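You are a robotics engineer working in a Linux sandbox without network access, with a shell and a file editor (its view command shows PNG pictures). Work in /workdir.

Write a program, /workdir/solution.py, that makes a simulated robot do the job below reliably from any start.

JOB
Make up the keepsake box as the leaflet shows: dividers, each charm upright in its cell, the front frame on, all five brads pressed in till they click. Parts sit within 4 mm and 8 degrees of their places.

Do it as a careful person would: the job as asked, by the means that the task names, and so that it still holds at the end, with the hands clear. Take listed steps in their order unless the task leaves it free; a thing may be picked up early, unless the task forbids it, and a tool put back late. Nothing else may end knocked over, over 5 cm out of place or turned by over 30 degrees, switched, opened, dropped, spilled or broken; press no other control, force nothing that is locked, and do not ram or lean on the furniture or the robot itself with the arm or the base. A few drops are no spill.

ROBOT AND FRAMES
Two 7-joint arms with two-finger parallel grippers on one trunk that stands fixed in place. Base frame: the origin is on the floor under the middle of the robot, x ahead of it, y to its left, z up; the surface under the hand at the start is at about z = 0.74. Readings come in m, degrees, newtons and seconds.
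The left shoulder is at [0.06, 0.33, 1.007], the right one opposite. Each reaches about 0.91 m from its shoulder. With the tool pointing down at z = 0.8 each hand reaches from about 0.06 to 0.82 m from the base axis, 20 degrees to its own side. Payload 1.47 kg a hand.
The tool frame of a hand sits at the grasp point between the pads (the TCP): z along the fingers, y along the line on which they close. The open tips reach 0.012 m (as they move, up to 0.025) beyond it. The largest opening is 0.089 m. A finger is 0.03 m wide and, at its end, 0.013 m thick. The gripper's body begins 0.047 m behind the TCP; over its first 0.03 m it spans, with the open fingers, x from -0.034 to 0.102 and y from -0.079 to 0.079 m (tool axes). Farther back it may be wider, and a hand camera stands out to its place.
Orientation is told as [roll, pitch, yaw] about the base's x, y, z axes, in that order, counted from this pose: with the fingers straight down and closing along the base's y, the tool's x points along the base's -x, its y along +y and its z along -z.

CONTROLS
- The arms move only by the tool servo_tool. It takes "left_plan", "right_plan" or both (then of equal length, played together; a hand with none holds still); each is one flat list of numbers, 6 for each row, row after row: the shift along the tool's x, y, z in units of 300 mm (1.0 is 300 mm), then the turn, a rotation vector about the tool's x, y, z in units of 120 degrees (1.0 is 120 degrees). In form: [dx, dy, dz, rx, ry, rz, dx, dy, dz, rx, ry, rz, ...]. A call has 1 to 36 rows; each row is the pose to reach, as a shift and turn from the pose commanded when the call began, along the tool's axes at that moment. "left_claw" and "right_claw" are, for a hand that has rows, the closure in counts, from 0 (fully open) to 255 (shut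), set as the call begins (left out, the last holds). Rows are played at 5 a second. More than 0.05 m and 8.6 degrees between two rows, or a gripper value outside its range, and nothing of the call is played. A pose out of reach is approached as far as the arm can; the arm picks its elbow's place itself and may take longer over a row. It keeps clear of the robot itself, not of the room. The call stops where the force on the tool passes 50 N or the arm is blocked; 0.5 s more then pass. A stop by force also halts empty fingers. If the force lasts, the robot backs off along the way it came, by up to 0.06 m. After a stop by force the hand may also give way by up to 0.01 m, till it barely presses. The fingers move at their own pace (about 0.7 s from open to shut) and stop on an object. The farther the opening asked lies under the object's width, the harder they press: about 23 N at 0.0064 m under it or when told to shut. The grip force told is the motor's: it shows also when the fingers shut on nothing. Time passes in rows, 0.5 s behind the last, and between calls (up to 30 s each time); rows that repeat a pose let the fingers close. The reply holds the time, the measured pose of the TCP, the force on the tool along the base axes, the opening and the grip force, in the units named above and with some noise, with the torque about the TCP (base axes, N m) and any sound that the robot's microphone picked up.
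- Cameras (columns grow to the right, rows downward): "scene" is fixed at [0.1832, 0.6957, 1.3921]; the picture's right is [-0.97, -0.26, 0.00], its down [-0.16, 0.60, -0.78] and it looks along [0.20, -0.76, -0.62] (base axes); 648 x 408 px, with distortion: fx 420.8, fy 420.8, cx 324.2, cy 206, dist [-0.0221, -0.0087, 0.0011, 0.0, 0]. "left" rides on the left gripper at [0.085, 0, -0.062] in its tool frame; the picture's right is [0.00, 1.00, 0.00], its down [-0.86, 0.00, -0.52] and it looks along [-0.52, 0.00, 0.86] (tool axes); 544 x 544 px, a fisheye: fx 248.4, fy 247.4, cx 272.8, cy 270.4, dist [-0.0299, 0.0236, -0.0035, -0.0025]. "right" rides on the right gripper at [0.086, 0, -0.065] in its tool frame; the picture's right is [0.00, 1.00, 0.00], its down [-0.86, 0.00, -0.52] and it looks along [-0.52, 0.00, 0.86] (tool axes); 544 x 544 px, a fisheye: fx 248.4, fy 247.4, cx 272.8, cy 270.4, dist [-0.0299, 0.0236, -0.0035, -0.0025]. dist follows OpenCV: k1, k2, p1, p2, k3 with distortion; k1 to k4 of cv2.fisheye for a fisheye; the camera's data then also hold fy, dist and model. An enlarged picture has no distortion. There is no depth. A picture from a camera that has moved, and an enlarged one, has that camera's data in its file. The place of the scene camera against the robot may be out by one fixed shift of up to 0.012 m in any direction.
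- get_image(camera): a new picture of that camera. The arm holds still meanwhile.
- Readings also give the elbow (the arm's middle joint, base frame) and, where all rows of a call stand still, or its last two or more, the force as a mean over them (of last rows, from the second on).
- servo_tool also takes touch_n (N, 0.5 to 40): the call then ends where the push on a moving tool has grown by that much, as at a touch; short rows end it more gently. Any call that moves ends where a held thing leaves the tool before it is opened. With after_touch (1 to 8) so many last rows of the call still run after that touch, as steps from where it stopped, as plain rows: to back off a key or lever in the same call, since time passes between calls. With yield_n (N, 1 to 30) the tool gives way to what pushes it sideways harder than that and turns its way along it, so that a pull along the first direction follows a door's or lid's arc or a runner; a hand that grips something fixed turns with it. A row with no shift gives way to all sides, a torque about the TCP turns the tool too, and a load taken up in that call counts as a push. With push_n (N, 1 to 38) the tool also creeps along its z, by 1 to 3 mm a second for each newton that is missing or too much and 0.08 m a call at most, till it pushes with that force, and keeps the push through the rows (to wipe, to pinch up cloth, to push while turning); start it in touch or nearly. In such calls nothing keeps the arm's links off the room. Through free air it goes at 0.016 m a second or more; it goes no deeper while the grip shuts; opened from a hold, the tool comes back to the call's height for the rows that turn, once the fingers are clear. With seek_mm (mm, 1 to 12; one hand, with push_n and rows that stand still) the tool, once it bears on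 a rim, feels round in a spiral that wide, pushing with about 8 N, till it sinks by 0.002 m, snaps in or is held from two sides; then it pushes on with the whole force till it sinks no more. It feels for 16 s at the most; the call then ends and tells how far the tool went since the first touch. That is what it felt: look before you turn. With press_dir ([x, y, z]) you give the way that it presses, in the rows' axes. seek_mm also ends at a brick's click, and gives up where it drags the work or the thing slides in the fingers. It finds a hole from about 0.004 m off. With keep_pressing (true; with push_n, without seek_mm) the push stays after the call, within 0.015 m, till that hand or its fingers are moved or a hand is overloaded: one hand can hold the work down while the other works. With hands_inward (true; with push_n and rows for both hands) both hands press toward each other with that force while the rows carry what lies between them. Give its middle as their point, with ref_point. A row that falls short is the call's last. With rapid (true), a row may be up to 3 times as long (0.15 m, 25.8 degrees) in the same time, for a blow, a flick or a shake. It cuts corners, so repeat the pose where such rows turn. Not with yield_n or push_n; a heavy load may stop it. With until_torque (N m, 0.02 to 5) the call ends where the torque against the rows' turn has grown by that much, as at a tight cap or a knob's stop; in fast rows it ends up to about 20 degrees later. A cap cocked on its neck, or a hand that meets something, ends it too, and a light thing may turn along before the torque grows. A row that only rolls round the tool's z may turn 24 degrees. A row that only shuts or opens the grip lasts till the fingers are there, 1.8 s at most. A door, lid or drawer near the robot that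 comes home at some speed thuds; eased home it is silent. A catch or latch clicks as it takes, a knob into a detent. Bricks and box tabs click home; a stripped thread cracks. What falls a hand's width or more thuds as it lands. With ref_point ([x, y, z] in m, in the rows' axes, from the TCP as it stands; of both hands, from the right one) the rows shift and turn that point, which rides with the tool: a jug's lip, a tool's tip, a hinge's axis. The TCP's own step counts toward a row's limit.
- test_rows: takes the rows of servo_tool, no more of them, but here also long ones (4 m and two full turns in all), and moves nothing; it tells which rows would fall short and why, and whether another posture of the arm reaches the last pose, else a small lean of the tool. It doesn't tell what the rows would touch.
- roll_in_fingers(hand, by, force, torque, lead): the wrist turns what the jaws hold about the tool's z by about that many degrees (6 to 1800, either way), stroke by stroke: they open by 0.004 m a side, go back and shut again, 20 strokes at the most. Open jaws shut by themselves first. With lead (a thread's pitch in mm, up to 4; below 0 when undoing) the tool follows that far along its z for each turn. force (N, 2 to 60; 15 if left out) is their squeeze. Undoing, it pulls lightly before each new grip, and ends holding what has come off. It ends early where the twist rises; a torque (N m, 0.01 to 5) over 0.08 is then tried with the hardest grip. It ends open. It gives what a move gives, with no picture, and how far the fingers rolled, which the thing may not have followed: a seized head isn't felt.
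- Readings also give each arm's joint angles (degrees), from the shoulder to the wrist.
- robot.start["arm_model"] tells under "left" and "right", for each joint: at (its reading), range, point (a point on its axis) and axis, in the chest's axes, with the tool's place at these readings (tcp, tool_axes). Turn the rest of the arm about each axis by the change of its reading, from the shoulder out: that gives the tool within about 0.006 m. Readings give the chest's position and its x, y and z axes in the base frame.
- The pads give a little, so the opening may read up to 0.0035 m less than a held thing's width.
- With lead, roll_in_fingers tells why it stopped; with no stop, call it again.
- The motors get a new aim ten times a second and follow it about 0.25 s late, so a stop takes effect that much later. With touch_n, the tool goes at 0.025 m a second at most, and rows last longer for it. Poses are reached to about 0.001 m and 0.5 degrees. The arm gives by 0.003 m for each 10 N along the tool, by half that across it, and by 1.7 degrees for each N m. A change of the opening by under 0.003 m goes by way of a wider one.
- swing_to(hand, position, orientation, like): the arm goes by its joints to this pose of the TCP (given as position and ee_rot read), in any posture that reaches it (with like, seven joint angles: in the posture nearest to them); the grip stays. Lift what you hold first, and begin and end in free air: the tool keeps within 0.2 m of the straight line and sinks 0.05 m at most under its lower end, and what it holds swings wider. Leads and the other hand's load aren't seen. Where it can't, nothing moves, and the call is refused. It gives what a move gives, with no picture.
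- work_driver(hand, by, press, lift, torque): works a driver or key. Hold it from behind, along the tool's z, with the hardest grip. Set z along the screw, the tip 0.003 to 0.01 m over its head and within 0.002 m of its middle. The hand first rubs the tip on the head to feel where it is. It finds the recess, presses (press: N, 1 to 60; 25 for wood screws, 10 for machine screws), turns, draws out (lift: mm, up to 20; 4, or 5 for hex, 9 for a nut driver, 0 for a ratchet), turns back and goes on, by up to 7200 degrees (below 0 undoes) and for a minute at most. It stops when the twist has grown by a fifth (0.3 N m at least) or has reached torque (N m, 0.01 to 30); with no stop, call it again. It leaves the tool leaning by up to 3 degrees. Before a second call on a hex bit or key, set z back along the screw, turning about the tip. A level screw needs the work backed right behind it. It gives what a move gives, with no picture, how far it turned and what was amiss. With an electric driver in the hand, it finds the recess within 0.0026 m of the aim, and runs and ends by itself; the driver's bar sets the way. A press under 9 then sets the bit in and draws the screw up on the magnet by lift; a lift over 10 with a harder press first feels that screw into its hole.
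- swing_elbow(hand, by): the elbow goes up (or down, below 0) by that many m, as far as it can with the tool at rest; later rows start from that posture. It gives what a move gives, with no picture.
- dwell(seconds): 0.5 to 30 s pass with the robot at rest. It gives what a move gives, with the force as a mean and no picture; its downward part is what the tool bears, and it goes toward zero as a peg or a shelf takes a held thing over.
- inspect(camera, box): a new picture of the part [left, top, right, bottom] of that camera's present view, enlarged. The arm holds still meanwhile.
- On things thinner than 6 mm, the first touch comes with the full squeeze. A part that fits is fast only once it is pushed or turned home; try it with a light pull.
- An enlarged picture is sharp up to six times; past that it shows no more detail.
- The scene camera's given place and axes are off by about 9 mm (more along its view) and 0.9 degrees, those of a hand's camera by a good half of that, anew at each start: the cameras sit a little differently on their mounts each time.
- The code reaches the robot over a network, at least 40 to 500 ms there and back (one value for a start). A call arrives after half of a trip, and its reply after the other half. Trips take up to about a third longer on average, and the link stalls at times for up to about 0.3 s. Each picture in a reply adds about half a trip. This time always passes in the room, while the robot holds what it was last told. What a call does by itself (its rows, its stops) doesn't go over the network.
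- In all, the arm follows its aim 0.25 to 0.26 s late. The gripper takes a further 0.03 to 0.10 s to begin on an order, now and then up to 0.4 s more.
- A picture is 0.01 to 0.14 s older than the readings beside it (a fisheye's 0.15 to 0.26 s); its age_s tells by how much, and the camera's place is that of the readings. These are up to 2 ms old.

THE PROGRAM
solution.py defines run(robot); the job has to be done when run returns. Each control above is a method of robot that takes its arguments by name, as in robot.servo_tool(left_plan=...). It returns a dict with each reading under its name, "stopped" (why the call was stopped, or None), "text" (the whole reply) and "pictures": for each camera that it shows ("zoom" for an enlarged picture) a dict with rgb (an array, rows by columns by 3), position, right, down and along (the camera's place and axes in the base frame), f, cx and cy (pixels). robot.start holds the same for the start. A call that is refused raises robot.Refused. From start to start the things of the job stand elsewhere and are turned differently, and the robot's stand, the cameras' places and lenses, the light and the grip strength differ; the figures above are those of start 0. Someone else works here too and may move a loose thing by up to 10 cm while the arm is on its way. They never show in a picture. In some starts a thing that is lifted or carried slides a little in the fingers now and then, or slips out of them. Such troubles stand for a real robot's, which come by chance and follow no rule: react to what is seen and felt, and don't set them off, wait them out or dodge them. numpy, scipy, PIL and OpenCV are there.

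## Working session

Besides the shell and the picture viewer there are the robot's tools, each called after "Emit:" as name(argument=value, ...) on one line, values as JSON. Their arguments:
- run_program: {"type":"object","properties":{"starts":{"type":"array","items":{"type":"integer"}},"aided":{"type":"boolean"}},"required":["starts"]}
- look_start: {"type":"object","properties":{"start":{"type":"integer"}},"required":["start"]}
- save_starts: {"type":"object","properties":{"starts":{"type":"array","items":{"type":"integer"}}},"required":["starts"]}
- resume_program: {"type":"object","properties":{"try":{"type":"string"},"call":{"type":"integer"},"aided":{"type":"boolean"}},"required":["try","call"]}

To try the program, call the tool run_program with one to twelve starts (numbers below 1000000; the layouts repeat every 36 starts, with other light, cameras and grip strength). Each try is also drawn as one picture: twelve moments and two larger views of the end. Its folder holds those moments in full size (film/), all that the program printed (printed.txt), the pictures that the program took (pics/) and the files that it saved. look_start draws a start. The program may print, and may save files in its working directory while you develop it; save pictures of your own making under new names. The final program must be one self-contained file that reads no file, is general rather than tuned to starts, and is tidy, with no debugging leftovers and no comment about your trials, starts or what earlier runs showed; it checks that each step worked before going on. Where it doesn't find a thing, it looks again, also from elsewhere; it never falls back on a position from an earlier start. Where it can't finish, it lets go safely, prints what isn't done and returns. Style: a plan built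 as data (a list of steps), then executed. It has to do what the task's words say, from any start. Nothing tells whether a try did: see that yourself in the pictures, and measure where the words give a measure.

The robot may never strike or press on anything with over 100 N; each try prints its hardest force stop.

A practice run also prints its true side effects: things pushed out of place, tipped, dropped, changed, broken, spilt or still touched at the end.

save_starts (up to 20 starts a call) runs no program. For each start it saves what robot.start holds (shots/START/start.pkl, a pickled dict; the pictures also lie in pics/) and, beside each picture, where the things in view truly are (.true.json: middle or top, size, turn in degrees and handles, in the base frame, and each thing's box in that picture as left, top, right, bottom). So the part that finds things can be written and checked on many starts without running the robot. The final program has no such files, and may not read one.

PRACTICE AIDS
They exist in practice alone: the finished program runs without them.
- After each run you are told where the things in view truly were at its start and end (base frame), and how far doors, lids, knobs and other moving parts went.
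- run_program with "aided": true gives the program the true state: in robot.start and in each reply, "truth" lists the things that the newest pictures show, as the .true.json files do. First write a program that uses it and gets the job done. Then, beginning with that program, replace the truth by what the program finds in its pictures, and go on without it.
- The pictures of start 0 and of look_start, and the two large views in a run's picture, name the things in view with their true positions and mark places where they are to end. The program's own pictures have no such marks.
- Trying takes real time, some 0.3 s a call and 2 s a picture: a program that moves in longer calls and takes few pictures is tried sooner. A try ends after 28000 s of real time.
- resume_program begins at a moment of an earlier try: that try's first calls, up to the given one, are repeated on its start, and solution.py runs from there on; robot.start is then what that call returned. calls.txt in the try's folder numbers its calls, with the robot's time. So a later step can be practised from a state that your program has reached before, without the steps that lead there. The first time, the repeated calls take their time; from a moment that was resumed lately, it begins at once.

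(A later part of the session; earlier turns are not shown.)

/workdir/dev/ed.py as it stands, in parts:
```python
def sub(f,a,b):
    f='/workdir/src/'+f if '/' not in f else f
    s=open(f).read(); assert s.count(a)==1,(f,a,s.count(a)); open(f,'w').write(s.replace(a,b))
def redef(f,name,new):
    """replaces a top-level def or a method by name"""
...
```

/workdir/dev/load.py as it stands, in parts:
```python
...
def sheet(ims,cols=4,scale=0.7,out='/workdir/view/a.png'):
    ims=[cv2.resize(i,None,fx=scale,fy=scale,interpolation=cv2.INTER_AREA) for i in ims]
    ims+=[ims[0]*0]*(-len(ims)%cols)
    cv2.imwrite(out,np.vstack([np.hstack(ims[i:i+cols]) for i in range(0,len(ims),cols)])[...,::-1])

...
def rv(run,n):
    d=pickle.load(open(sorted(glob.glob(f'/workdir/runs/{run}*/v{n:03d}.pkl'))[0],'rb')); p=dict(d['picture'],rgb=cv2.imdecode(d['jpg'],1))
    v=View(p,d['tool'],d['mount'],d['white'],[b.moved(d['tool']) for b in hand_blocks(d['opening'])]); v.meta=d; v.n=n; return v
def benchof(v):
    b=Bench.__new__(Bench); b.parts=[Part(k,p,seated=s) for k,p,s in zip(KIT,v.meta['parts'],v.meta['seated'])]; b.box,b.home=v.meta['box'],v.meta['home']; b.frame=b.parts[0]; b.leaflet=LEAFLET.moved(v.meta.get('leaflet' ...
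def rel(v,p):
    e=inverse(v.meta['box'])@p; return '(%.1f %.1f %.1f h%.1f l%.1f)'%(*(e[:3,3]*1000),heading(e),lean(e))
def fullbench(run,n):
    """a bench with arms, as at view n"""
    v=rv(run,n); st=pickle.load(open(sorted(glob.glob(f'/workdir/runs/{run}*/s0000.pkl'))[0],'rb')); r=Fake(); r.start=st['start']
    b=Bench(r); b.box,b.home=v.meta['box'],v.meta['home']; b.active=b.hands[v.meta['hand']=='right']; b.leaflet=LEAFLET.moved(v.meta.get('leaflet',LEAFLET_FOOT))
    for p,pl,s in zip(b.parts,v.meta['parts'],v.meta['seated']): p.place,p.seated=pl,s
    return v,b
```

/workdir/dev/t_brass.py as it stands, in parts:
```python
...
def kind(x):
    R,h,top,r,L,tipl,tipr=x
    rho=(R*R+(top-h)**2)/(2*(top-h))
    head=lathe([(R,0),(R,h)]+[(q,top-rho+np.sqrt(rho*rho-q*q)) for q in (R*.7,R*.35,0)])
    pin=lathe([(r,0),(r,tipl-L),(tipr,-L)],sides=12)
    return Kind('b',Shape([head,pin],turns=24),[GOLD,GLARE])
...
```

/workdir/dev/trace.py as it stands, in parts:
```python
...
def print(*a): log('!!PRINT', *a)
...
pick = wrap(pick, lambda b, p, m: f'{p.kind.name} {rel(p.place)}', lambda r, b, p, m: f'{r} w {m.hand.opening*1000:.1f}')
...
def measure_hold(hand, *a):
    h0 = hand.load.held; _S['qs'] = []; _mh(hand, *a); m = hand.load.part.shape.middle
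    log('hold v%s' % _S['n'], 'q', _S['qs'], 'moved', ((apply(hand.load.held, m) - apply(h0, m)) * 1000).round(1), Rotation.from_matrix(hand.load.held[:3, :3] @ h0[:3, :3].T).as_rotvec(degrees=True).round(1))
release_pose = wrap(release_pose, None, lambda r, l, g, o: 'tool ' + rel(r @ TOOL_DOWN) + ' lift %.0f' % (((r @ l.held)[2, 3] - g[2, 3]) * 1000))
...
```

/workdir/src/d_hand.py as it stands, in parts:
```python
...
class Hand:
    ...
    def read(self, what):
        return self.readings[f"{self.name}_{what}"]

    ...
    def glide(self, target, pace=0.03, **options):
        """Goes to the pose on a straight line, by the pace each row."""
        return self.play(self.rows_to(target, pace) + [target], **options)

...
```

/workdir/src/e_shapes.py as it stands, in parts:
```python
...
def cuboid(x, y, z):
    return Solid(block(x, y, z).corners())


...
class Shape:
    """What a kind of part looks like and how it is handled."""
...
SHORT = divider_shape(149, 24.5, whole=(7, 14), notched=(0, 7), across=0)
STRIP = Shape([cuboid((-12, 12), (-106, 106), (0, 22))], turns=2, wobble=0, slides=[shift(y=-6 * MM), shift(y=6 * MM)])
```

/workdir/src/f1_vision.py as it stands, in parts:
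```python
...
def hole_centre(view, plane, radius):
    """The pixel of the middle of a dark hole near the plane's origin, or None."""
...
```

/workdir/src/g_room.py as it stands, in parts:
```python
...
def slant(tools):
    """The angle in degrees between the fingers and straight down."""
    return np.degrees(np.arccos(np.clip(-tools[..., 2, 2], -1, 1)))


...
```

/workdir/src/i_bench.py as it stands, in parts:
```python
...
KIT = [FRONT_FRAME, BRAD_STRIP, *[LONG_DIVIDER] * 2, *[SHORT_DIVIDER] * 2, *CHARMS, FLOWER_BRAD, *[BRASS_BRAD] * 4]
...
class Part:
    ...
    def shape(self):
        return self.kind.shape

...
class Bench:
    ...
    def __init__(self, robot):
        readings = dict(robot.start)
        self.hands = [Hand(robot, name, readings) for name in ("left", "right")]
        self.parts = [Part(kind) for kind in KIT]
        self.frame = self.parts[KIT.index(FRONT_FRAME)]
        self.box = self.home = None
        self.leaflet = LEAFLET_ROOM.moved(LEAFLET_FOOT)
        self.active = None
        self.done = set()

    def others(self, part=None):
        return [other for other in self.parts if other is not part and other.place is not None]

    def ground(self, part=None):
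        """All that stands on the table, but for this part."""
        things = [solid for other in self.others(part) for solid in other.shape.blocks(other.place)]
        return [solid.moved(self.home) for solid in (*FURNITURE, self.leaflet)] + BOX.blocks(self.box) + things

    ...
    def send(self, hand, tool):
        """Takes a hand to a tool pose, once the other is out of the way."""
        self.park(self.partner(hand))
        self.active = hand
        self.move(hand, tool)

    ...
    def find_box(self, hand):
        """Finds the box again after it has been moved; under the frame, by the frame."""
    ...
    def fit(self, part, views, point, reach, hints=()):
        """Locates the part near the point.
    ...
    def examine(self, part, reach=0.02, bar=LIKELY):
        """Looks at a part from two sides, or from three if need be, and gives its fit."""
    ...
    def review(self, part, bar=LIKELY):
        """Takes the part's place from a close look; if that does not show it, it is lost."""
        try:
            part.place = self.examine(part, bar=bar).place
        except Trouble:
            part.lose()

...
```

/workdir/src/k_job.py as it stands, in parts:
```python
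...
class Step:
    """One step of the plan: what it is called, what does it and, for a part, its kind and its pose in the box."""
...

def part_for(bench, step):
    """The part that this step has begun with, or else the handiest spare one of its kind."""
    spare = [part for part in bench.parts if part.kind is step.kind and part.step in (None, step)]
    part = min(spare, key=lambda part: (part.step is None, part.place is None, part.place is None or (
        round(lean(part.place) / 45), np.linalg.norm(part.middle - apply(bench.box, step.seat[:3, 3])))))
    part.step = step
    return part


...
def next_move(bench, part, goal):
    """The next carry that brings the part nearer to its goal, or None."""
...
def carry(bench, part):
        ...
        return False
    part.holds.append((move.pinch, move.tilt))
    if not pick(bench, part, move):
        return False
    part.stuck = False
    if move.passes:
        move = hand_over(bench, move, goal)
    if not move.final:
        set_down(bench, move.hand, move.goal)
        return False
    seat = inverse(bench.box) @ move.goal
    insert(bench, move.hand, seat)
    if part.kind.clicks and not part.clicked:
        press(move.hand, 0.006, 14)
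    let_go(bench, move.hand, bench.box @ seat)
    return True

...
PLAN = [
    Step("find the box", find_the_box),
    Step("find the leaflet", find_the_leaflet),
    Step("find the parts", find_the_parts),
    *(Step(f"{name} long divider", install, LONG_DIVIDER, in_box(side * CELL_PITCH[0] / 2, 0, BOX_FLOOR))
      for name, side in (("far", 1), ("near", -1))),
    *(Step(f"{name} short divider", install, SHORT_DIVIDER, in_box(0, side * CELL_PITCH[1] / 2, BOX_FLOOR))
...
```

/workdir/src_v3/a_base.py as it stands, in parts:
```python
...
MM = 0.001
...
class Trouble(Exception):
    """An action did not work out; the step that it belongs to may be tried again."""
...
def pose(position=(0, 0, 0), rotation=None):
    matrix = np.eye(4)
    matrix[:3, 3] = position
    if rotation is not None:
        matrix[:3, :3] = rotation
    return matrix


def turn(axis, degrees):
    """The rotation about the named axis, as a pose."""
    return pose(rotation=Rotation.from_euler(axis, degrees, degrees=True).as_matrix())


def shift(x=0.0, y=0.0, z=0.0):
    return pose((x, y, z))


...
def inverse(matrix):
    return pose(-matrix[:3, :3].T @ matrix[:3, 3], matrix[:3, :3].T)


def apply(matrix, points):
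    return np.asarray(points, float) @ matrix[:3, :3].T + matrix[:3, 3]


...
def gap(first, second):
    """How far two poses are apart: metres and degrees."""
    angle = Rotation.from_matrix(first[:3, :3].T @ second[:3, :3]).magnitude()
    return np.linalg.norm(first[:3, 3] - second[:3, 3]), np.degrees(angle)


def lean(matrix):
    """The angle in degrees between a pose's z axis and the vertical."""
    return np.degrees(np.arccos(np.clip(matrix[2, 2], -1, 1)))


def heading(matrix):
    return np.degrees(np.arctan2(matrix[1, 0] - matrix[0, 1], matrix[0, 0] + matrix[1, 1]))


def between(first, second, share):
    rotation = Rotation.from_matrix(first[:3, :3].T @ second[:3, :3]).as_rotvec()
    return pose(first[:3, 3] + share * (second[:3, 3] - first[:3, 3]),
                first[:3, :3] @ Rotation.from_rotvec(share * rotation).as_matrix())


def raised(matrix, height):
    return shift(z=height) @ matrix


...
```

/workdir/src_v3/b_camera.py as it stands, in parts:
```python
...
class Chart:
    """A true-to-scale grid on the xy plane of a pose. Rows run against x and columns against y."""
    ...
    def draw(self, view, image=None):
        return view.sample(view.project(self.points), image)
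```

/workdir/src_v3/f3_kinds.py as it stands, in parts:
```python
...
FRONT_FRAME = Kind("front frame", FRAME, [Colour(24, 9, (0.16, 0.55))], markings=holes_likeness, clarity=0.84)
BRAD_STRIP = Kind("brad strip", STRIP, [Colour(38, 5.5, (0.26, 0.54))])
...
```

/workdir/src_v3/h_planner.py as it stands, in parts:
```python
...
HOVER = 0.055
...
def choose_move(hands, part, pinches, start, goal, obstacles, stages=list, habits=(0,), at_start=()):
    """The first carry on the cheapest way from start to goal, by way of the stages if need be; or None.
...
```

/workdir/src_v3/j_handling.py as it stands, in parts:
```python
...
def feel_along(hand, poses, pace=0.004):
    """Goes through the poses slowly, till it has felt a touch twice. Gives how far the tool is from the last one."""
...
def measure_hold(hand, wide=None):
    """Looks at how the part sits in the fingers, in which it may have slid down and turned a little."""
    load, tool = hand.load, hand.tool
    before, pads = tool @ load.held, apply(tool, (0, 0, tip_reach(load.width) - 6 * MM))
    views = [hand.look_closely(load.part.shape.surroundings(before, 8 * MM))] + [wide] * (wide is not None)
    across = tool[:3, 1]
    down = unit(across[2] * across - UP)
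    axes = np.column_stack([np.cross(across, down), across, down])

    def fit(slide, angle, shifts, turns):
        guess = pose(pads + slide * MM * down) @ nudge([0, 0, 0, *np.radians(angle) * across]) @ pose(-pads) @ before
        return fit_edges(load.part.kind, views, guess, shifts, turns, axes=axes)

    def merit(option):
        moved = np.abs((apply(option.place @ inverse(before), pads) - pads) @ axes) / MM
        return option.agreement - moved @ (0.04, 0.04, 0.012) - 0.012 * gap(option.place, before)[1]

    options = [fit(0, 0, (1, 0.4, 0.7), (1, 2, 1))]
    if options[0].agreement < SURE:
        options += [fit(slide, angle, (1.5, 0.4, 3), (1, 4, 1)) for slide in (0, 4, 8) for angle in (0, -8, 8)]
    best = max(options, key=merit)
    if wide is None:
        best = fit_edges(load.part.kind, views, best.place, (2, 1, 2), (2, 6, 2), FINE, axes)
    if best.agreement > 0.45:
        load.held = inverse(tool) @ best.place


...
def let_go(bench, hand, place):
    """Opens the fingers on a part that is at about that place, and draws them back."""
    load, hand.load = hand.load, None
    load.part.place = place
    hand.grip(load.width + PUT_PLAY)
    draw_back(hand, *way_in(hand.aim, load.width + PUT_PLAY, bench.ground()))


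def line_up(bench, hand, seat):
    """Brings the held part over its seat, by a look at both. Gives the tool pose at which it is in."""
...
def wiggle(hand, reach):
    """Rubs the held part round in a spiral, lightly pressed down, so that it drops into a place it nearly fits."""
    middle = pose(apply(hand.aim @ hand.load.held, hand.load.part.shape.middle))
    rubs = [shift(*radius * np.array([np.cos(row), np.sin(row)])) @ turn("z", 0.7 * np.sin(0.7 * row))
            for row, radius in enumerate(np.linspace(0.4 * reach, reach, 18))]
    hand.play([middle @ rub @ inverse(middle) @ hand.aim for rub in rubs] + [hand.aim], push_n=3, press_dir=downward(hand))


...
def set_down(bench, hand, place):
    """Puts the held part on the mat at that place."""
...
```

```bash
cd /workdir; cat > /tmp/a.py <<'E'
exec(open('/workdir/dev/load.py').read())
ims=[]
for run,n in (('022_start117',32),('022_start117',33),('022_start117',156),('022_start117',157)):
    v=rv(run,n); b=benchof(v); s=b.parts[1].place
    ch=Chart(s@shift(0,-47*MM,22*MM),0.02,0.1*MM); im=ch.draw(v).astype(np.uint8)
    g=im.mean(-1)[150:250,150:250]; m=g<(np.median(g)+g.min())/2; print(rel(v,s),'r %.2f'%(np.sqrt(m.sum()/np.pi)*0.1),'centre',(np.argwhere(m).mean(0)-50)*0.1, hole_centre(v,s@shift(0,-47*MM,22*MM),2.2*MM))
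    ims.append(im)
sheet(ims,4,0.8)
E
python3 /tmp/a.py; for d in runs/02[12]_start*; do echo -n "$(basename $d): "; awk '{c=substr($2,2)+0} c<150' $d/log.txt | grep -E '=fit (brass brad|flower brad|brad strip) v\[[0-9]+, [0-9]+' | sed -e 's/.*=fit //' -e 's/ v\[.*\] q//' -e 's/ cpu.*//' -e 's/ brad//' -e 's/ h[-0-9.]*//' | awk '{gsub(/[()]/,""); if ($1=="brad") printf "STRIP %s %s %s %s; ",$3,$4,$5,$6; else if ($3>-154||$3<-161||$5<19||$4>338||$4<143) printf "%s; ",$0}'; echo; done
```

```text
(-157.4 240.4 0.1 h0.0 l0.0) r 2.61 centre [0.518  0.0487] [151.0335 210.1239]
(-157.4 240.4 0.1 h0.0 l0.0) r 2.64 centre [0.4623 0.0397] [367.2983 178.0702]
(-153.0 238.0 0.1 h0.2 l0.0) r 2.58 centre [ 0.3626 -0.355 ] [427.416  237.1293]
(-153.0 238.0 0.1 h0.2 l0.0) r 2.61 centre [0.0105 0.1035] [410.2636 256.5228]
021_start1: 
021_start14: brass 0.50 -102.8 257.3 11.0 l180.0; brass 0.52 -102.6 257.1 11.0 l178.7; 
021_start21: 
021_start25: brass 0.83 -159.3 349.9 21.0 l4.5; 
021_start27: brass 0.83 -124.4 78.5 9.0 l90.0; 
021_start29: 
021_start31: brass 0.81 -142.2 368.4 1.0 l98.0; 
021_start33: 
021_start34: brass 0.82 -141.9 183.9 20.6 l3.7; 
021_start35: flower 0.85 -121.0 245.4 11.8 l90.0; brass 0.82 -143.2 288.7 22.2 l0.0; brass 0.79 -110.8 149.6 12.4 l180.0; 
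021_start4: STRIP 0.75 -157.2 241.0 0.3; brass 0.76 -145.7 364.4 1.5 l100.5; 
021_start8: 
022_start108: flower 0.65 -140.9 234.2 23.6 l7.4; 
022_start110: brass 0.79 -108.2 157.6 12.3 l180.0; 
022_start111: 
022_start113: 
022_start114: 
022_start115: brass 0.83 -109.0 336.8 11.0 l180.0; 
022_start117: STRIP 0.67 -157.4 240.4 0.1; brass 0.82 -174.8 188.5 21.1 l12.1; 
022_start118: brass 0.84 -105.4 83.1 9.0 l90.0; 
022_start119: brass 0.76 -163.8 387.3 2.0 l180.0; 
022_start120: brass 0.81 -171.7 328.6 21.1 l5.7; 
022_start121: 
022_start123: brass 0.80 -115.6 380.9 0.0 l90.0; 
```

```bash
cd /workdir; python3 - <<'E'
exec(open('/workdir/dev/ed.py').read())
sub('e_shapes.py','''STRIP = Shape([cuboid((-12, 12), (-106, 106), (0, 22))], turns=2, wobble=0, slides=[shift(y=-6 * MM), shift(y=6 * MM)])
''','''STRIP = Shape([cuboid((-12, 12), (-106, 106), (0, 22))], turns=2, wobble=0, slides=[shift(y=-6 * MM), shift(y=6 * MM)],
              holes=np.array([(0, y, 22) for y in range(-94, 95, 47)]) * MM)
''')
sub('i_bench.py','''        self.frame = self.parts[KIT.index(FRONT_FRAME)]
''','''        self.frame, self.strip = (self.parts[KIT.index(kind)] for kind in (FRONT_FRAME, BRAD_STRIP))
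''')
sub('j_handling.py','''    """Looks at how the part sits in the fingers, in which it may have slid down and turned a little."""
''','''    """Looks at how the part sits in the fingers, in which it may have slid down and turned; a brad may swivel far."""
''')
sub('j_handling.py','''- 0.012 * gap(option.place, before)[1]
''','''- 0.012 * min(gap(option.place, before)[1], 13)
''')
sub('j_handling.py','''    best = max(options, key=merit)
    if wide is None:''','''    if load.part.kind.clicks and max(option.agreement for option in options) < 0.6:
        options += [fit(0, angle, (2, 0.8, 3), (1, 8, 1)) for angle in range(-100, 101, 20)]
    best = max(options, key=merit)
    if wide is None:''')
redef('j_handling.py','insert','''def lower(bench, hand, tool):
    """Lowers the held part into a seat, feeling for the way in if it comes to bear too high. Gives whether it is in."""
    part = hand.load.part
    if gap(hand.aim, tool)[1] > 15:
        bench.send(hand, raised(tool, HOVER))
    feel_along(hand, [raised(tool, HOVER - 0.01), raised(tool, 0.026)], pace=0.005)
    hand.aim = between(hand.aim, hand.tool, 0.5)
    feel_along(hand, [raised(tool, min(0.023, hand.aim[2, 3] - tool[2, 3])), tool], pace=0.002)
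    for reach in (1.6 * MM, 3.2 * MM, None):
        if part.clicked or hand.tool[2, 3] < tool[2, 3] + part.shape.slack:
            return True
        if reach:
            wiggle(hand, reach)
            feel_along(hand, [raised(hand.aim, min(0, tool[2, 3] - hand.aim[2, 3]))], pace=0.002)
    hand.glide(raised(tool, HOVER), 0.01)
    return False


def insert(bench, hand, seat):
    """Puts the held part into its seat in the box."""
    for _ in range(3):
        if lower(bench, hand, line_up(bench, hand, seat)):
            return
        bench.find_box(hand)
    raise Trouble(f"the {hand.load.part.kind.name} does not go into its place")
''')
redef('j_handling.py','set_down','''def set_down(bench, hand, place, into_hole=False):
    """Puts the held part down at that place, on the mat or in a hole."""
    load = hand.load
    bench.send(hand, raised(place, HOVER) @ inverse(load.held))
    measure_hold(hand)
    tool = release_pose(load, place, bench.ground())
    if not into_hole:
        feel_along(hand, [raised(tool, HOVER - 0.01), tool])
    elif not lower(bench, hand, tool):
        raise Trouble(f"the {load.part.kind.name} does not go into the hole")
    let_go(bench, hand, place)
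    bench.review(load.part)
''')
sub('k_job.py','''def part_for(bench, step):''','''def secure_the_brads(bench, step):
    """Stands brads that teeter on the strip's edge, and could fall and roll away, in its free holes. One try will do."""
    bench.done.add(step)
    strip = bench.strip

    def off_holes(brad):
        return np.linalg.norm(apply(strip.place, STRIP.holes) - brad.place[:3, 3], axis=1)

    for brad in [part for part in bench.others() if part.kind.clicks]:
        if strip.place is None or brad.place[2, 3] < strip.place[2, 3] + 15 * MM or not 0.008 < min(off_holes(brad)) < 0.04:
            continue
        strip.place = bench.examine(strip).place
        taken = np.any([off_holes(other) < 0.008 for other in bench.others() if other.kind.clicks], axis=0)
        hole = apply(strip.place, STRIP.holes[(off_holes(brad) + taken).argmin()])
        move = choose_move(bench.hands, brad, brad.shape.pinches, brad.place, pose(hole) @ turn("z", heading(brad.place)),
                           bench.ground(brad))
        if move is not None and pick(bench, brad, move):
            set_down(bench, move.hand, move.goal, into_hole=True)


def part_for(bench, step):''')
sub('k_job.py','''    Step("find the parts", find_the_parts),
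''','''    Step("find the parts", find_the_parts),
    Step("secure teetering brads", secure_the_brads),
''')
E
cat > /tmp/a.py <<'E'
exec(open('/workdir/dev/load.py').read())
v,b=fullbench('022_start119',164)
for p in b.parts:
    if p.kind.clicks and not p.seated and p.place is not None and lean(p.place)>90:
        t=time.time(); m=next_move(b,p,b.box@PLAN[-3].seat); print(rel(v,p.place),m.hand.name,m.cost,m.width,slant(m.pick),m.pick[:3,2],m.final,rel(v,m.goal),time.time()-t)
E
python3 /tmp/a.py; echo "TRIES = 6
PLAN[4:] = [PLAN[-1]]" > /tmp/cfg.py; dev/build.sh dev/trace.py /tmp/cfg.py
```

```text
(-160.8 386.2 2.0 h-88.3 l180.0) left 15.151695189833783 0.0037 29.99897118035964 [-0.3558 -0.3513 -0.866 ] False (8.8 175.2 9.0 h89.7 l90.0) 11.733150005340576
```

Emit:
run_program(starts=[117,108,120,130,133,142,143,132])

```text
start 117: the program crashed; ended at 260 s after 141 calls; force stops 0; side effects: keep brad is still touched; picture: runs/025_start117/film.png
truly, at the start (base frame, m): long divider middle [0.399, -0.23, 0.756], turned -90.0 degrees; long divider middle [0.357, -0.23, 0.756], turned -90.0 degrees; short divider middle [0.399, 0.005, 0.756], turned -90.0 degrees; short divider middle [0.357, 0.005, 0.756], turned -90.0 degrees; blue snowflake mount middle [0.715, -0.367, 0.753], turned 152.0 degrees; yellow balloon mount middle [0.465, -0.155, 0.762], turned -90.0 degrees; green bird mount middle [0.72, -0.242, 0.753], turned -93.0 degrees; pink cat mount middle [0.51, -0.27, 0.762], turned 49.0 degrees; red heart mount middle [0.607, -0.235, 0.762], turned 54.0 degrees; cream birdcage mount middle [0.377, -0.375, 0.758], turned -152.0 degrees; teal key mount middle [0.596, -0.329, 0.762], turned -41.0 degrees; purple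 flower mount middle [0.54, -0.155, 0.762], turned -93.0 degrees; orange camera mount middle [0.458, -0.434, 0.753], turned 72.0 degrees; front frame middle [0.543, 0.248, 0.757], turned -90.0 degrees; brass brad middle [0.381, 0.34, 0.766], turned -90.0 degrees; brass brad middle [0.381, 0.293, 0.766], turned -90.0 degrees
truly, at the end (base frame, m): long divider middle [0.399, -0.23, 0.756], turned -90.0 degrees; long divider middle [0.357, -0.23, 0.756], turned -90.0 degrees; short divider middle [0.399, 0.005, 0.756], turned -90.0 degrees; short divider middle [0.357, 0.005, 0.756], turned -90.0 degrees; yellow balloon mount middle [0.465, -0.155, 0.762], turned -90.0 degrees; green bird mount middle [0.72, -0.242, 0.753], turned -93.0 degrees; pink cat mount middle [0.51, -0.27, 0.762], turned 49.0 degrees; red heart mount middle [0.607, -0.235, 0.762], turned 54.0 degrees; cream birdcage mount middle [0.377, -0.375, 0.758], turned -152.0 degrees; purple flower mount middle [0.54, -0.155, 0.762], turned -93.0 degrees; orange camera mount middle [0.458, -0.434, 0.753], turned 72.0 degrees; front frame middle [0.543, 0.248, 0.757], turned -90.0 degrees; brass brad middle [0.381, 0.34, 0.766], turned -90.0 degrees; brass brad middle [0.381, 0.293, 0.766], turned -90.0 degrees; brass brad middle [0.364, 0.193, 0.82], turned 26.0 degrees; brass brad middle [0.381, 0.152, 0.766], turned -90.0 degrees
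Traceback (most recent call last):
  File "solution.py", line 2390, in run
    try: _run(robot)
         ~~~~^^^^^^^
  File "solution.py", line 2278, in run
    if attempt(bench, step):
       ~~~~~~~^^^^^^^^^^^^^
  File "solution.py", line 2260, in attempt
    step.action(bench, step)
    ~~~~~~~~~~~^^^^^^^^^^^^^
  File "solution.py", line 2304, in g
    try: r = f(*a, **k)
             ~^^^^^^^^^
  File "solution.py", line 2114, in secure_the_brads
    set_down(bench, move.hand, move.goal, into_hole=True)
    ~~~~~~~~^^^^^^^^^^^^^^^^^^^^^^^^^^^^^^^^^^^^^^^^^^^^^
  File "solution.py", line 2302, in g
    if before: log(f.__name__, before(*a, **k))
                               ~~~~~~^^^^^^^^^
TypeError: <lambda>() got an unexpected keyword argument 'into_hole'

start 108: the program crashed; ended at 256 s after 143 calls; force stops 0; side effects: keep flower brad is still touched; picture: runs/025_start108/film.png
truly, at the start (base frame, m): long divider middle [0.299, -0.23, 0.756], turned -90.0 degrees; long divider middle [0.257, -0.23, 0.756], turned -90.0 degrees; short divider middle [0.299, 0.005, 0.756], turned -90.0 degrees; short divider middle [0.257, 0.005, 0.756], turned -90.0 degrees; blue snowflake mount middle [0.657, -0.338, 0.753], turned -46.0 degrees; yellow balloon mount middle [0.365, -0.155, 0.762], turned -90.0 degrees; green bird mount middle [0.496, -0.438, 0.753], turned 26.0 degrees; pink cat mount middle [0.279, -0.363, 0.76], turned 101.0 degrees; red heart mount middle [0.583, -0.25, 0.758], turned 154.0 degrees; cream birdcage mount middle [0.447, -0.326, 0.762], turned -92.0 degrees; teal key mount middle [0.385, -0.431, 0.753], turned 43.0 degrees; purple flower mount middle [0.505, -0.142, 0.762], turned 170.0 degrees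; orange camera mount middle [0.359, -0.234, 0.762], turned 76.0 degrees; front frame middle [0.443, 0.248, 0.757], turned -90.0 degrees; brass brad middle [0.281, 0.34, 0.766], turned -90.0 degrees; brass brad middle [0.281, 0.293, 0.766], turned -90.0 degrees
truly, at the end (base frame, m): long divider middle [0.299, -0.23, 0.756], turned -90.0 degrees; long divider middle [0.257, -0.23, 0.756], turned -90.0 degrees; short divider middle [0.299, 0.005, 0.756], turned -90.0 degrees; short divider middle [0.257, 0.005, 0.756], turned -90.0 degrees; blue snowflake mount middle [0.657, -0.338, 0.753], turned -46.0 degrees; yellow balloon mount middle [0.365, -0.155, 0.762], turned -90.0 degrees; green bird mount middle [0.496, -0.438, 0.753], turned 26.0 degrees; pink cat mount middle [0.279, -0.363, 0.76], turned 101.0 degrees; red heart mount middle [0.583, -0.25, 0.758], turned 154.0 degrees; cream birdcage mount middle [0.447, -0.326, 0.762], turned -92.0 degrees; teal key mount middle [0.385, -0.431, 0.753], turned 43.0 degrees; purple flower mount middle [0.505, -0.142, 0.762], turned 170.0 degrees; orange camera mount middle [0.359, -0.234, 0.762], turned 76.0 degrees; front frame middle [0.443, 0.248, 0.757], turned -90.0 degrees; brass brad middle [0.281, 0.34, 0.766], turned -90.0 degrees; brass brad middle [0.281, 0.293, 0.766], turned -90.0 degrees
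Traceback (most recent call last):
  File "solution.py", line 2390, in run
    try: _run(robot)
         ~~~~^^^^^^^
  File "solution.py", line 2278, in run
    if attempt(bench, step):
       ~~~~~~~^^^^^^^^^^^^^
  File "solution.py", line 2260, in attempt
    step.action(bench, step)
    ~~~~~~~~~~~^^^^^^^^^^^^^
  File "solution.py", line 2304, in g
    try: r = f(*a, **k)
             ~^^^^^^^^^
  File "solution.py", line 2114, in secure_the_brads
    set_down(bench, move.hand, move.goal, into_hole=True)
    ~~~~~~~~^^^^^^^^^^^^^^^^^^^^^^^^^^^^^^^^^^^^^^^^^^^^^
  File "solution.py", line 2302, in g
    if before: log(f.__name__, before(*a, **k))
                               ~~~~~~^^^^^^^^^
TypeError: <lambda>() got an unexpected keyword argument 'into_hole'

start 120: the program crashed; ended at 194 s after 136 calls; force stops 0; side effects: keep brad is still touched; picture: runs/025_start120/film.png
truly, at the start (base frame, m): long divider middle [0.449, -0.28, 0.756], turned -90.0 degrees; long divider middle [0.401, -0.279, 0.756], turned -84.0 degrees; short divider middle [0.449, -0.045, 0.756], turned -90.0 degrees; short divider middle [0.407, -0.045, 0.756], turned -90.0 degrees; blue snowflake mount middle [0.54, -0.473, 0.753], turned -95.0 degrees; yellow balloon mount middle [0.498, -0.198, 0.762], turned -55.0 degrees; green bird mount middle [0.494, -0.28, 0.762], turned -15.0 degrees; pink cat mount middle [0.657, -0.346, 0.762], turned 159.0 degrees; red heart mount middle [0.665, -0.205, 0.762], turned -89.0 degrees; cream birdcage mount middle [0.597, -0.219, 0.762], turned 87.0 degrees; teal key mount middle [0.454, -0.433, 0.758], turned -66.0 degrees; purple flower mount middle [0.732, -0.402, 0.758], turned -42.0 degrees; orange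 camera mount middle [0.59, -0.286, 0.762], turned -87.0 degrees; front frame middle [0.593, 0.198, 0.757], turned -90.0 degrees; brass brad middle [0.417, 0.283, 0.766], turned -120.0 degrees; brass brad middle [0.431, 0.243, 0.766], turned -90.0 degrees
truly, at the end (base frame, m): long divider middle [0.449, -0.28, 0.756], turned -90.0 degrees; long divider middle [0.401, -0.279, 0.756], turned -84.0 degrees; short divider middle [0.449, -0.045, 0.756], turned -90.0 degrees; short divider middle [0.407, -0.045, 0.756], turned -90.0 degrees; blue snowflake mount middle [0.54, -0.473, 0.753], turned -95.0 degrees; yellow balloon mount middle [0.498, -0.198, 0.762], turned -55.0 degrees; green bird mount middle [0.494, -0.28, 0.762], turned -15.0 degrees; pink cat mount middle [0.657, -0.346, 0.762], turned 159.0 degrees; red heart mount middle [0.665, -0.205, 0.762], turned -89.0 degrees; cream birdcage mount middle [0.597, -0.219, 0.762], turned 87.0 degrees; teal key mount middle [0.454, -0.433, 0.758], turned -66.0 degrees; purple flower mount middle [0.732, -0.402, 0.758], turned -42.0 degrees; orange camera mount middle [0.59, -0.286, 0.762], turned -87.0 degrees; front frame middle [0.593, 0.198, 0.757], turned -90.0 degrees; brass brad middle [0.415, 0.284, 0.822], turned -120.0 degrees; brass brad middle [0.431, 0.243, 0.766], turned -90.0 degrees
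Traceback (most recent call last):
  File "solution.py", line 2390, in run
    try: _run(robot)
         ~~~~^^^^^^^
  File "solution.py", line 2278, in run
    if attempt(bench, step):
       ~~~~~~~^^^^^^^^^^^^^
  File "solution.py", line 2260, in attempt
    step.action(bench, step)
    ~~~~~~~~~~~^^^^^^^^^^^^^
  File "solution.py", line 2304, in g
    try: r = f(*a, **k)
             ~^^^^^^^^^
  File "solution.py", line 2114, in secure_the_brads
    set_down(bench, move.hand, move.goal, into_hole=True)
    ~~~~~~~~^^^^^^^^^^^^^^^^^^^^^^^^^^^^^^^^^^^^^^^^^^^^^
  File "solution.py", line 2302, in g
    if before: log(f.__name__, before(*a, **k))
                               ~~~~~~^^^^^^^^^
TypeError: <lambda>() got an unexpected keyword argument 'into_hole'

start 130: the program crashed; ended at 228 s after 138 calls; force stops 0; side effects: keep brad is still touched; picture: runs/025_start130/film.png
truly, at the start (base frame, m): long divider middle [0.349, -0.23, 0.756], turned -90.0 degrees; long divider middle [0.307, -0.23, 0.756], turned -90.0 degrees; short divider middle [0.349, 0.005, 0.756], turned -90.0 degrees; short divider middle [0.307, 0.005, 0.756], turned -90.0 degrees; blue snowflake mount middle [0.346, -0.371, 0.759], turned -79.0 degrees; yellow balloon mount middle [0.41, -0.245, 0.762], turned -120.0 degrees; green bird mount middle [0.417, -0.43, 0.753], turned 165.0 degrees; pink cat mount middle [0.55, -0.441, 0.753], turned 137.0 degrees; red heart mount middle [0.562, -0.213, 0.762], turned 26.0 degrees; cream birdcage mount middle [0.689, -0.286, 0.753], turned 145.0 degrees; teal key mount middle [0.397, -0.147, 0.762], turned -37.0 degrees; purple flower mount middle [0.49, -0.155, 0.762], turned -93.0 degrees; orange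 camera mount middle [0.465, -0.326, 0.762], turned -96.0 degrees; front frame middle [0.493, 0.248, 0.757], turned -90.0 degrees; brass brad middle [0.331, 0.34, 0.766], turned -90.0 degrees; brass brad middle [0.331, 0.293, 0.766], turned -90.0 degrees
truly, at the end (base frame, m): long divider middle [0.349, -0.23, 0.756], turned -90.0 degrees; long divider middle [0.307, -0.23, 0.756], turned -90.0 degrees; short divider middle [0.349, 0.005, 0.756], turned -90.0 degrees; short divider middle [0.307, 0.005, 0.756], turned -90.0 degrees; blue snowflake mount middle [0.346, -0.371, 0.759], turned -79.0 degrees; yellow balloon mount middle [0.41, -0.245, 0.762], turned -120.0 degrees; green bird mount middle [0.417, -0.43, 0.753], turned 165.0 degrees; pink cat mount middle [0.55, -0.441, 0.753], turned 137.0 degrees; red heart mount middle [0.562, -0.213, 0.762], turned 26.0 degrees; cream birdcage mount middle [0.689, -0.286, 0.753], turned 145.0 degrees; teal key mount middle [0.397, -0.147, 0.762], turned -37.0 degrees; purple flower mount middle [0.49, -0.155, 0.762], turned -93.0 degrees; orange camera mount middle [0.465, -0.326, 0.762], turned -96.0 degrees; front frame middle [0.493, 0.248, 0.757], turned -90.0 degrees; brass brad middle [0.331, 0.34, 0.766], turned -90.0 degrees; brass brad middle [0.331, 0.293, 0.766], turned -90.0 degrees
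Traceback (most recent call last):
  File "solution.py", line 2390, in run
    try: _run(robot)
         ~~~~^^^^^^^
  File "solution.py", line 2278, in run
    if attempt(bench, step):
       ~~~~~~~^^^^^^^^^^^^^
  File "solution.py", line 2260, in attempt
    step.action(bench, step)
    ~~~~~~~~~~~^^^^^^^^^^^^^
  File "solution.py", line 2304, in g
    try: r = f(*a, **k)
             ~^^^^^^^^^
  File "solution.py", line 2114, in secure_the_brads
    set_down(bench, move.hand, move.goal, into_hole=True)
    ~~~~~~~~^^^^^^^^^^^^^^^^^^^^^^^^^^^^^^^^^^^^^^^^^^^^^
  File "solution.py", line 2302, in g
    if before: log(f.__name__, before(*a, **k))
                               ~~~~~~^^^^^^^^^
TypeError: <lambda>() got an unexpected keyword argument 'into_hole'

start 133: the program crashed; ended at 183 s after 121 calls; force stops 0; side effects: keep brad is still touched; picture: runs/025_start133/film.png
truly, at the start (base frame, m): long divider middle [0.449, -0.23, 0.756], turned -90.0 degrees; long divider middle [0.407, -0.23, 0.756], turned -90.0 degrees; short divider middle [0.449, 0.005, 0.756], turned -90.0 degrees; short divider middle [0.407, 0.005, 0.756], turned -90.0 degrees; blue snowflake mount middle [0.647, -0.319, 0.762], turned 88.0 degrees; yellow balloon mount middle [0.522, -0.256, 0.762], turned -159.0 degrees; green bird mount middle [0.516, -0.159, 0.762], turned -102.0 degrees; pink cat mount middle [0.464, -0.421, 0.753], turned -25.0 degrees; red heart mount middle [0.824, -0.262, 0.753], turned -76.0 degrees; cream birdcage mount middle [0.758, -0.317, 0.753], turned 86.0 degrees; teal key mount middle [0.83, -0.346, 0.753], turned 146.0 degrees; purple flower mount middle [0.551, -0.325, 0.762], turned -88.0 degrees; orange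 camera mount middle [0.618, -0.189, 0.762], turned 130.0 degrees; front frame middle [0.593, 0.248, 0.757], turned -90.0 degrees; brass brad middle [0.429, 0.355, 0.766], turned -55.0 degrees; brass brad middle [0.431, 0.293, 0.766], turned -90.0 degrees
truly, at the end (base frame, m): long divider middle [0.449, -0.23, 0.756], turned -90.0 degrees; long divider middle [0.407, -0.23, 0.756], turned -90.0 degrees; short divider middle [0.449, 0.005, 0.756], turned -90.0 degrees; short divider middle [0.407, 0.005, 0.756], turned -90.0 degrees; blue snowflake mount middle [0.647, -0.319, 0.762], turned 88.0 degrees; yellow balloon mount middle [0.522, -0.256, 0.762], turned -159.0 degrees; green bird mount middle [0.516, -0.159, 0.762], turned -102.0 degrees; pink cat mount middle [0.464, -0.421, 0.753], turned -25.0 degrees; red heart mount middle [0.824, -0.262, 0.753], turned -76.0 degrees; cream birdcage mount middle [0.758, -0.317, 0.753], turned 86.0 degrees; teal key mount middle [0.83, -0.346, 0.753], turned 146.0 degrees; purple flower mount middle [0.551, -0.325, 0.762], turned -88.0 degrees; orange camera mount middle [0.618, -0.189, 0.762], turned 130.0 degrees; front frame middle [0.593, 0.248, 0.757], turned -90.0 degrees; brass brad middle [0.428, 0.355, 0.821], turned -55.0 degrees; brass brad middle [0.431, 0.293, 0.766], turned -90.0 degrees
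Traceback (most recent call last):
  File "solution.py", line 2390, in run
    try: _run(robot)
         ~~~~^^^^^^^
  File "solution.py", line 2278, in run
    if attempt(bench, step):
       ~~~~~~~^^^^^^^^^^^^^
  File "solution.py", line 2260, in attempt
    step.action(bench, step)
    ~~~~~~~~~~~^^^^^^^^^^^^^
  File "solution.py", line 2304, in g
    try: r = f(*a, **k)
             ~^^^^^^^^^
  File "solution.py", line 2114, in secure_the_brads
    set_down(bench, move.hand, move.goal, into_hole=True)
    ~~~~~~~~^^^^^^^^^^^^^^^^^^^^^^^^^^^^^^^^^^^^^^^^^^^^^
  File "solution.py", line 2302, in g
    if before: log(f.__name__, before(*a, **k))
                               ~~~~~~^^^^^^^^^
TypeError: <lambda>() got an unexpected keyword argument 'into_hole'

start 142: the program crashed; ended at 180 s after 118 calls; force stops 0; side effects: keep brad is still touched; picture: runs/025_start142/film.png
truly, at the start (base frame, m): long divider middle [0.449, -0.23, 0.756], turned -90.0 degrees; long divider middle [0.407, -0.23, 0.756], turned -90.0 degrees; short divider middle [0.449, 0.005, 0.756], turned -90.0 degrees; short divider middle [0.407, 0.005, 0.756], turned -90.0 degrees; blue snowflake mount middle [0.728, -0.394, 0.753], turned 114.0 degrees; yellow balloon mount middle [0.772, -0.302, 0.753], turned 9.0 degrees; green bird mount middle [0.607, -0.412, 0.753], turned 45.0 degrees; pink cat mount middle [0.651, -0.252, 0.762], turned -83.0 degrees; red heart mount middle [0.665, -0.155, 0.762], turned -89.0 degrees; cream birdcage mount middle [0.49, -0.405, 0.753], turned 150.0 degrees; teal key mount middle [0.514, -0.262, 0.762], turned 38.0 degrees; purple flower mount middle [0.59, -0.155, 0.762], turned -93.0 degrees; orange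 camera mount middle [0.505, -0.152, 0.762], turned -148.0 degrees; front frame middle [0.593, 0.248, 0.757], turned -90.0 degrees; brass brad middle [0.431, 0.34, 0.766], turned -90.0 degrees; brass brad middle [0.431, 0.293, 0.766], turned -90.0 degrees
truly, at the end (base frame, m): long divider middle [0.449, -0.23, 0.756], turned -90.0 degrees; long divider middle [0.407, -0.23, 0.756], turned -90.0 degrees; short divider middle [0.449, 0.005, 0.756], turned -90.0 degrees; short divider middle [0.407, 0.005, 0.756], turned -90.0 degrees; blue snowflake mount middle [0.728, -0.394, 0.753], turned 114.0 degrees; yellow balloon mount middle [0.772, -0.302, 0.753], turned 9.0 degrees; green bird mount middle [0.607, -0.412, 0.753], turned 45.0 degrees; pink cat mount middle [0.651, -0.252, 0.762], turned -83.0 degrees; red heart mount middle [0.665, -0.155, 0.762], turned -89.0 degrees; cream birdcage mount middle [0.49, -0.405, 0.753], turned 150.0 degrees; teal key mount middle [0.514, -0.262, 0.762], turned 38.0 degrees; purple flower mount middle [0.59, -0.155, 0.762], turned -93.0 degrees; orange camera mount middle [0.505, -0.152, 0.762], turned -148.0 degrees; front frame middle [0.593, 0.248, 0.757], turned -90.0 degrees; brass brad middle [0.431, 0.34, 0.766], turned -90.0 degrees; brass brad middle [0.431, 0.293, 0.766], turned -90.0 degrees
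Traceback (most recent call last):
  File "solution.py", line 2390, in run
    try: _run(robot)
         ~~~~^^^^^^^
  File "solution.py", line 2278, in run
    if attempt(bench, step):
       ~~~~~~~^^^^^^^^^^^^^
  File "solution.py", line 2260, in attempt
    step.action(bench, step)
    ~~~~~~~~~~~^^^^^^^^^^^^^
  File "solution.py", line 2304, in g
    try: r = f(*a, **k)
             ~^^^^^^^^^
  File "solution.py", line 2114, in secure_the_brads
    set_down(bench, move.hand, move.goal, into_hole=True)
    ~~~~~~~~^^^^^^^^^^^^^^^^^^^^^^^^^^^^^^^^^^^^^^^^^^^^^
  File "solution.py", line 2302, in g
    if before: log(f.__name__, before(*a, **k))
                               ~~~~~~^^^^^^^^^
TypeError: <lambda>() got an unexpected keyword argument 'into_hole'

start 143: the program crashed; ended at 210 s after 124 calls; force stops 0; side effects: keep brad is still touched; picture: runs/025_start143/film.png
truly, at the start (base frame, m): long divider middle [0.399, -0.23, 0.756], turned -90.0 degrees; long divider middle [0.357, -0.23, 0.756], turned -90.0 degrees; short divider middle [0.399, 0.005, 0.756], turned -90.0 degrees; short divider middle [0.357, 0.005, 0.756], turned -90.0 degrees; blue snowflake mount middle [0.63, -0.429, 0.753], turned -92.0 degrees; yellow balloon mount middle [0.529, -0.415, 0.753], turned -119.0 degrees; green bird mount middle [0.383, -0.377, 0.758], turned 45.0 degrees; pink cat mount middle [0.487, -0.161, 0.762], turned 151.0 degrees; red heart mount middle [0.615, -0.155, 0.762], turned -89.0 degrees; cream birdcage mount middle [0.465, -0.236, 0.762], turned -91.0 degrees; teal key mount middle [0.596, -0.319, 0.762], turned 48.0 degrees; purple flower mount middle [0.75, -0.27, 0.753], turned 176.0 degrees; orange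 camera mount middle [0.54, -0.236, 0.762], turned -87.0 degrees; front frame middle [0.543, 0.248, 0.757], turned -90.0 degrees; brass brad middle [0.381, 0.34, 0.766], turned -90.0 degrees; brass brad middle [0.395, 0.294, 0.766], turned -18.0 degrees
truly, at the end (base frame, m): long divider middle [0.399, -0.23, 0.756], turned -90.0 degrees; long divider middle [0.357, -0.23, 0.756], turned -90.0 degrees; short divider middle [0.399, 0.005, 0.756], turned -90.0 degrees; short divider middle [0.357, 0.005, 0.756], turned -90.0 degrees; blue snowflake mount middle [0.63, -0.429, 0.753], turned -92.0 degrees; yellow balloon mount middle [0.529, -0.415, 0.753], turned -119.0 degrees; green bird mount middle [0.383, -0.377, 0.758], turned 45.0 degrees; pink cat mount middle [0.487, -0.161, 0.762], turned 151.0 degrees; red heart mount middle [0.615, -0.155, 0.762], turned -89.0 degrees; cream birdcage mount middle [0.465, -0.236, 0.762], turned -91.0 degrees; teal key mount middle [0.596, -0.319, 0.762], turned 48.0 degrees; purple flower mount middle [0.75, -0.27, 0.753], turned 176.0 degrees; orange camera mount middle [0.54, -0.236, 0.762], turned -87.0 degrees; front frame middle [0.543, 0.248, 0.757], turned -90.0 degrees; brass brad middle [0.381, 0.34, 0.766], turned -90.0 degrees; brass brad middle [0.395, 0.294, 0.821], turned -18.0 degrees
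Traceback (most recent call last):
  File "solution.py", line 2390, in run
    try: _run(robot)
         ~~~~^^^^^^^
  File "solution.py", line 2278, in run
    if attempt(bench, step):
       ~~~~~~~^^^^^^^^^^^^^
  File "solution.py", line 2260, in attempt
    step.action(bench, step)
    ~~~~~~~~~~~^^^^^^^^^^^^^
  File "solution.py", line 2304, in g
    try: r = f(*a, **k)
             ~^^^^^^^^^
  File "solution.py", line 2114, in secure_the_brads
    set_down(bench, move.hand, move.goal, into_hole=True)
    ~~~~~~~~^^^^^^^^^^^^^^^^^^^^^^^^^^^^^^^^^^^^^^^^^^^^^
  File "solution.py", line 2302, in g
    if before: log(f.__name__, before(*a, **k))
                               ~~~~~~^^^^^^^^^
TypeError: <lambda>() got an unexpected keyword argument 'into_hole'

start 132: the program crashed; ended at 263 s after 136 calls; force stops 0; side effects: keep brad is still touched; picture: runs/025_start132/film.png
truly, at the start (base frame, m): long divider middle [0.449, -0.23, 0.756], turned -90.0 degrees; long divider middle [0.407, -0.23, 0.756], turned -90.0 degrees; short divider middle [0.449, 0.005, 0.756], turned -90.0 degrees; short divider middle [0.407, 0.005, 0.756], turned -90.0 degrees; blue snowflake mount middle [0.717, -0.455, 0.753], turned 167.0 degrees; yellow balloon mount middle [0.611, -0.419, 0.753], turned 8.0 degrees; green bird mount middle [0.766, -0.254, 0.753], turned -9.0 degrees; pink cat mount middle [0.479, -0.404, 0.753], turned 14.0 degrees; red heart mount middle [0.665, -0.155, 0.762], turned -89.0 degrees; cream birdcage mount middle [0.495, -0.194, 0.762], turned -11.0 degrees; teal key mount middle [0.727, -0.334, 0.758], turned 62.0 degrees; purple flower mount middle [0.582, -0.298, 0.762], turned -173.0 degrees; orange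 camera mount middle [0.594, -0.183, 0.762], turned -139.0 degrees; front frame middle [0.593, 0.248, 0.757], turned -90.0 degrees; brass brad middle [0.446, 0.35, 0.766], turned 15.0 degrees; brass brad middle [0.431, 0.293, 0.766], turned -90.0 degrees
truly, at the end (base frame, m): long divider middle [0.449, -0.23, 0.756], turned -90.0 degrees; long divider middle [0.407, -0.23, 0.756], turned -90.0 degrees; short divider middle [0.449, 0.005, 0.756], turned -90.0 degrees; short divider middle [0.407, 0.005, 0.756], turned -90.0 degrees; blue snowflake mount middle [0.717, -0.455, 0.753], turned 167.0 degrees; yellow balloon mount middle [0.611, -0.419, 0.753], turned 8.0 degrees; green bird mount middle [0.766, -0.254, 0.753], turned -9.0 degrees; pink cat mount middle [0.479, -0.404, 0.753], turned 14.0 degrees; red heart mount middle [0.665, -0.155, 0.762], turned -89.0 degrees; cream birdcage mount middle [0.495, -0.194, 0.762], turned -11.0 degrees; teal key mount middle [0.727, -0.334, 0.758], turned 62.0 degrees; purple flower mount middle [0.582, -0.298, 0.762], turned -173.0 degrees; orange camera mount middle [0.594, -0.183, 0.762], turned -139.0 degrees; front frame middle [0.593, 0.248, 0.757], turned -90.0 degrees; brass brad middle [0.447, 0.35, 0.82], turned 15.0 degrees; brass brad middle [0.431, 0.293, 0.766], turned -90.0 degrees
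Traceback (most recent call last):
  File "solution.py", line 2390, in run
    try: _run(robot)
         ~~~~^^^^^^^
  File "solution.py", line 2278, in run
    if attempt(bench, step):
       ~~~~~~~^^^^^^^^^^^^^
  File "solution.py", line 2260, in attempt
    step.action(bench, step)
    ~~~~~~~~~~~^^^^^^^^^^^^^
  File "solution.py", line 2304, in g
    try: r = f(*a, **k)
             ~^^^^^^^^^
  File "solution.py", line 2114, in secure_the_brads
    set_down(bench, move.hand, move.goal, into_hole=True)
    ~~~~~~~~^^^^^^^^^^^^^^^^^^^^^^^^^^^^^^^^^^^^^^^^^^^^^
  File "solution.py", line 2302, in g
    if before: log(f.__name__, before(*a, **k))
                               ~~~~~~^^^^^^^^^
TypeError: <lambda>() got an unexpected keyword argument 'into_hole'
```

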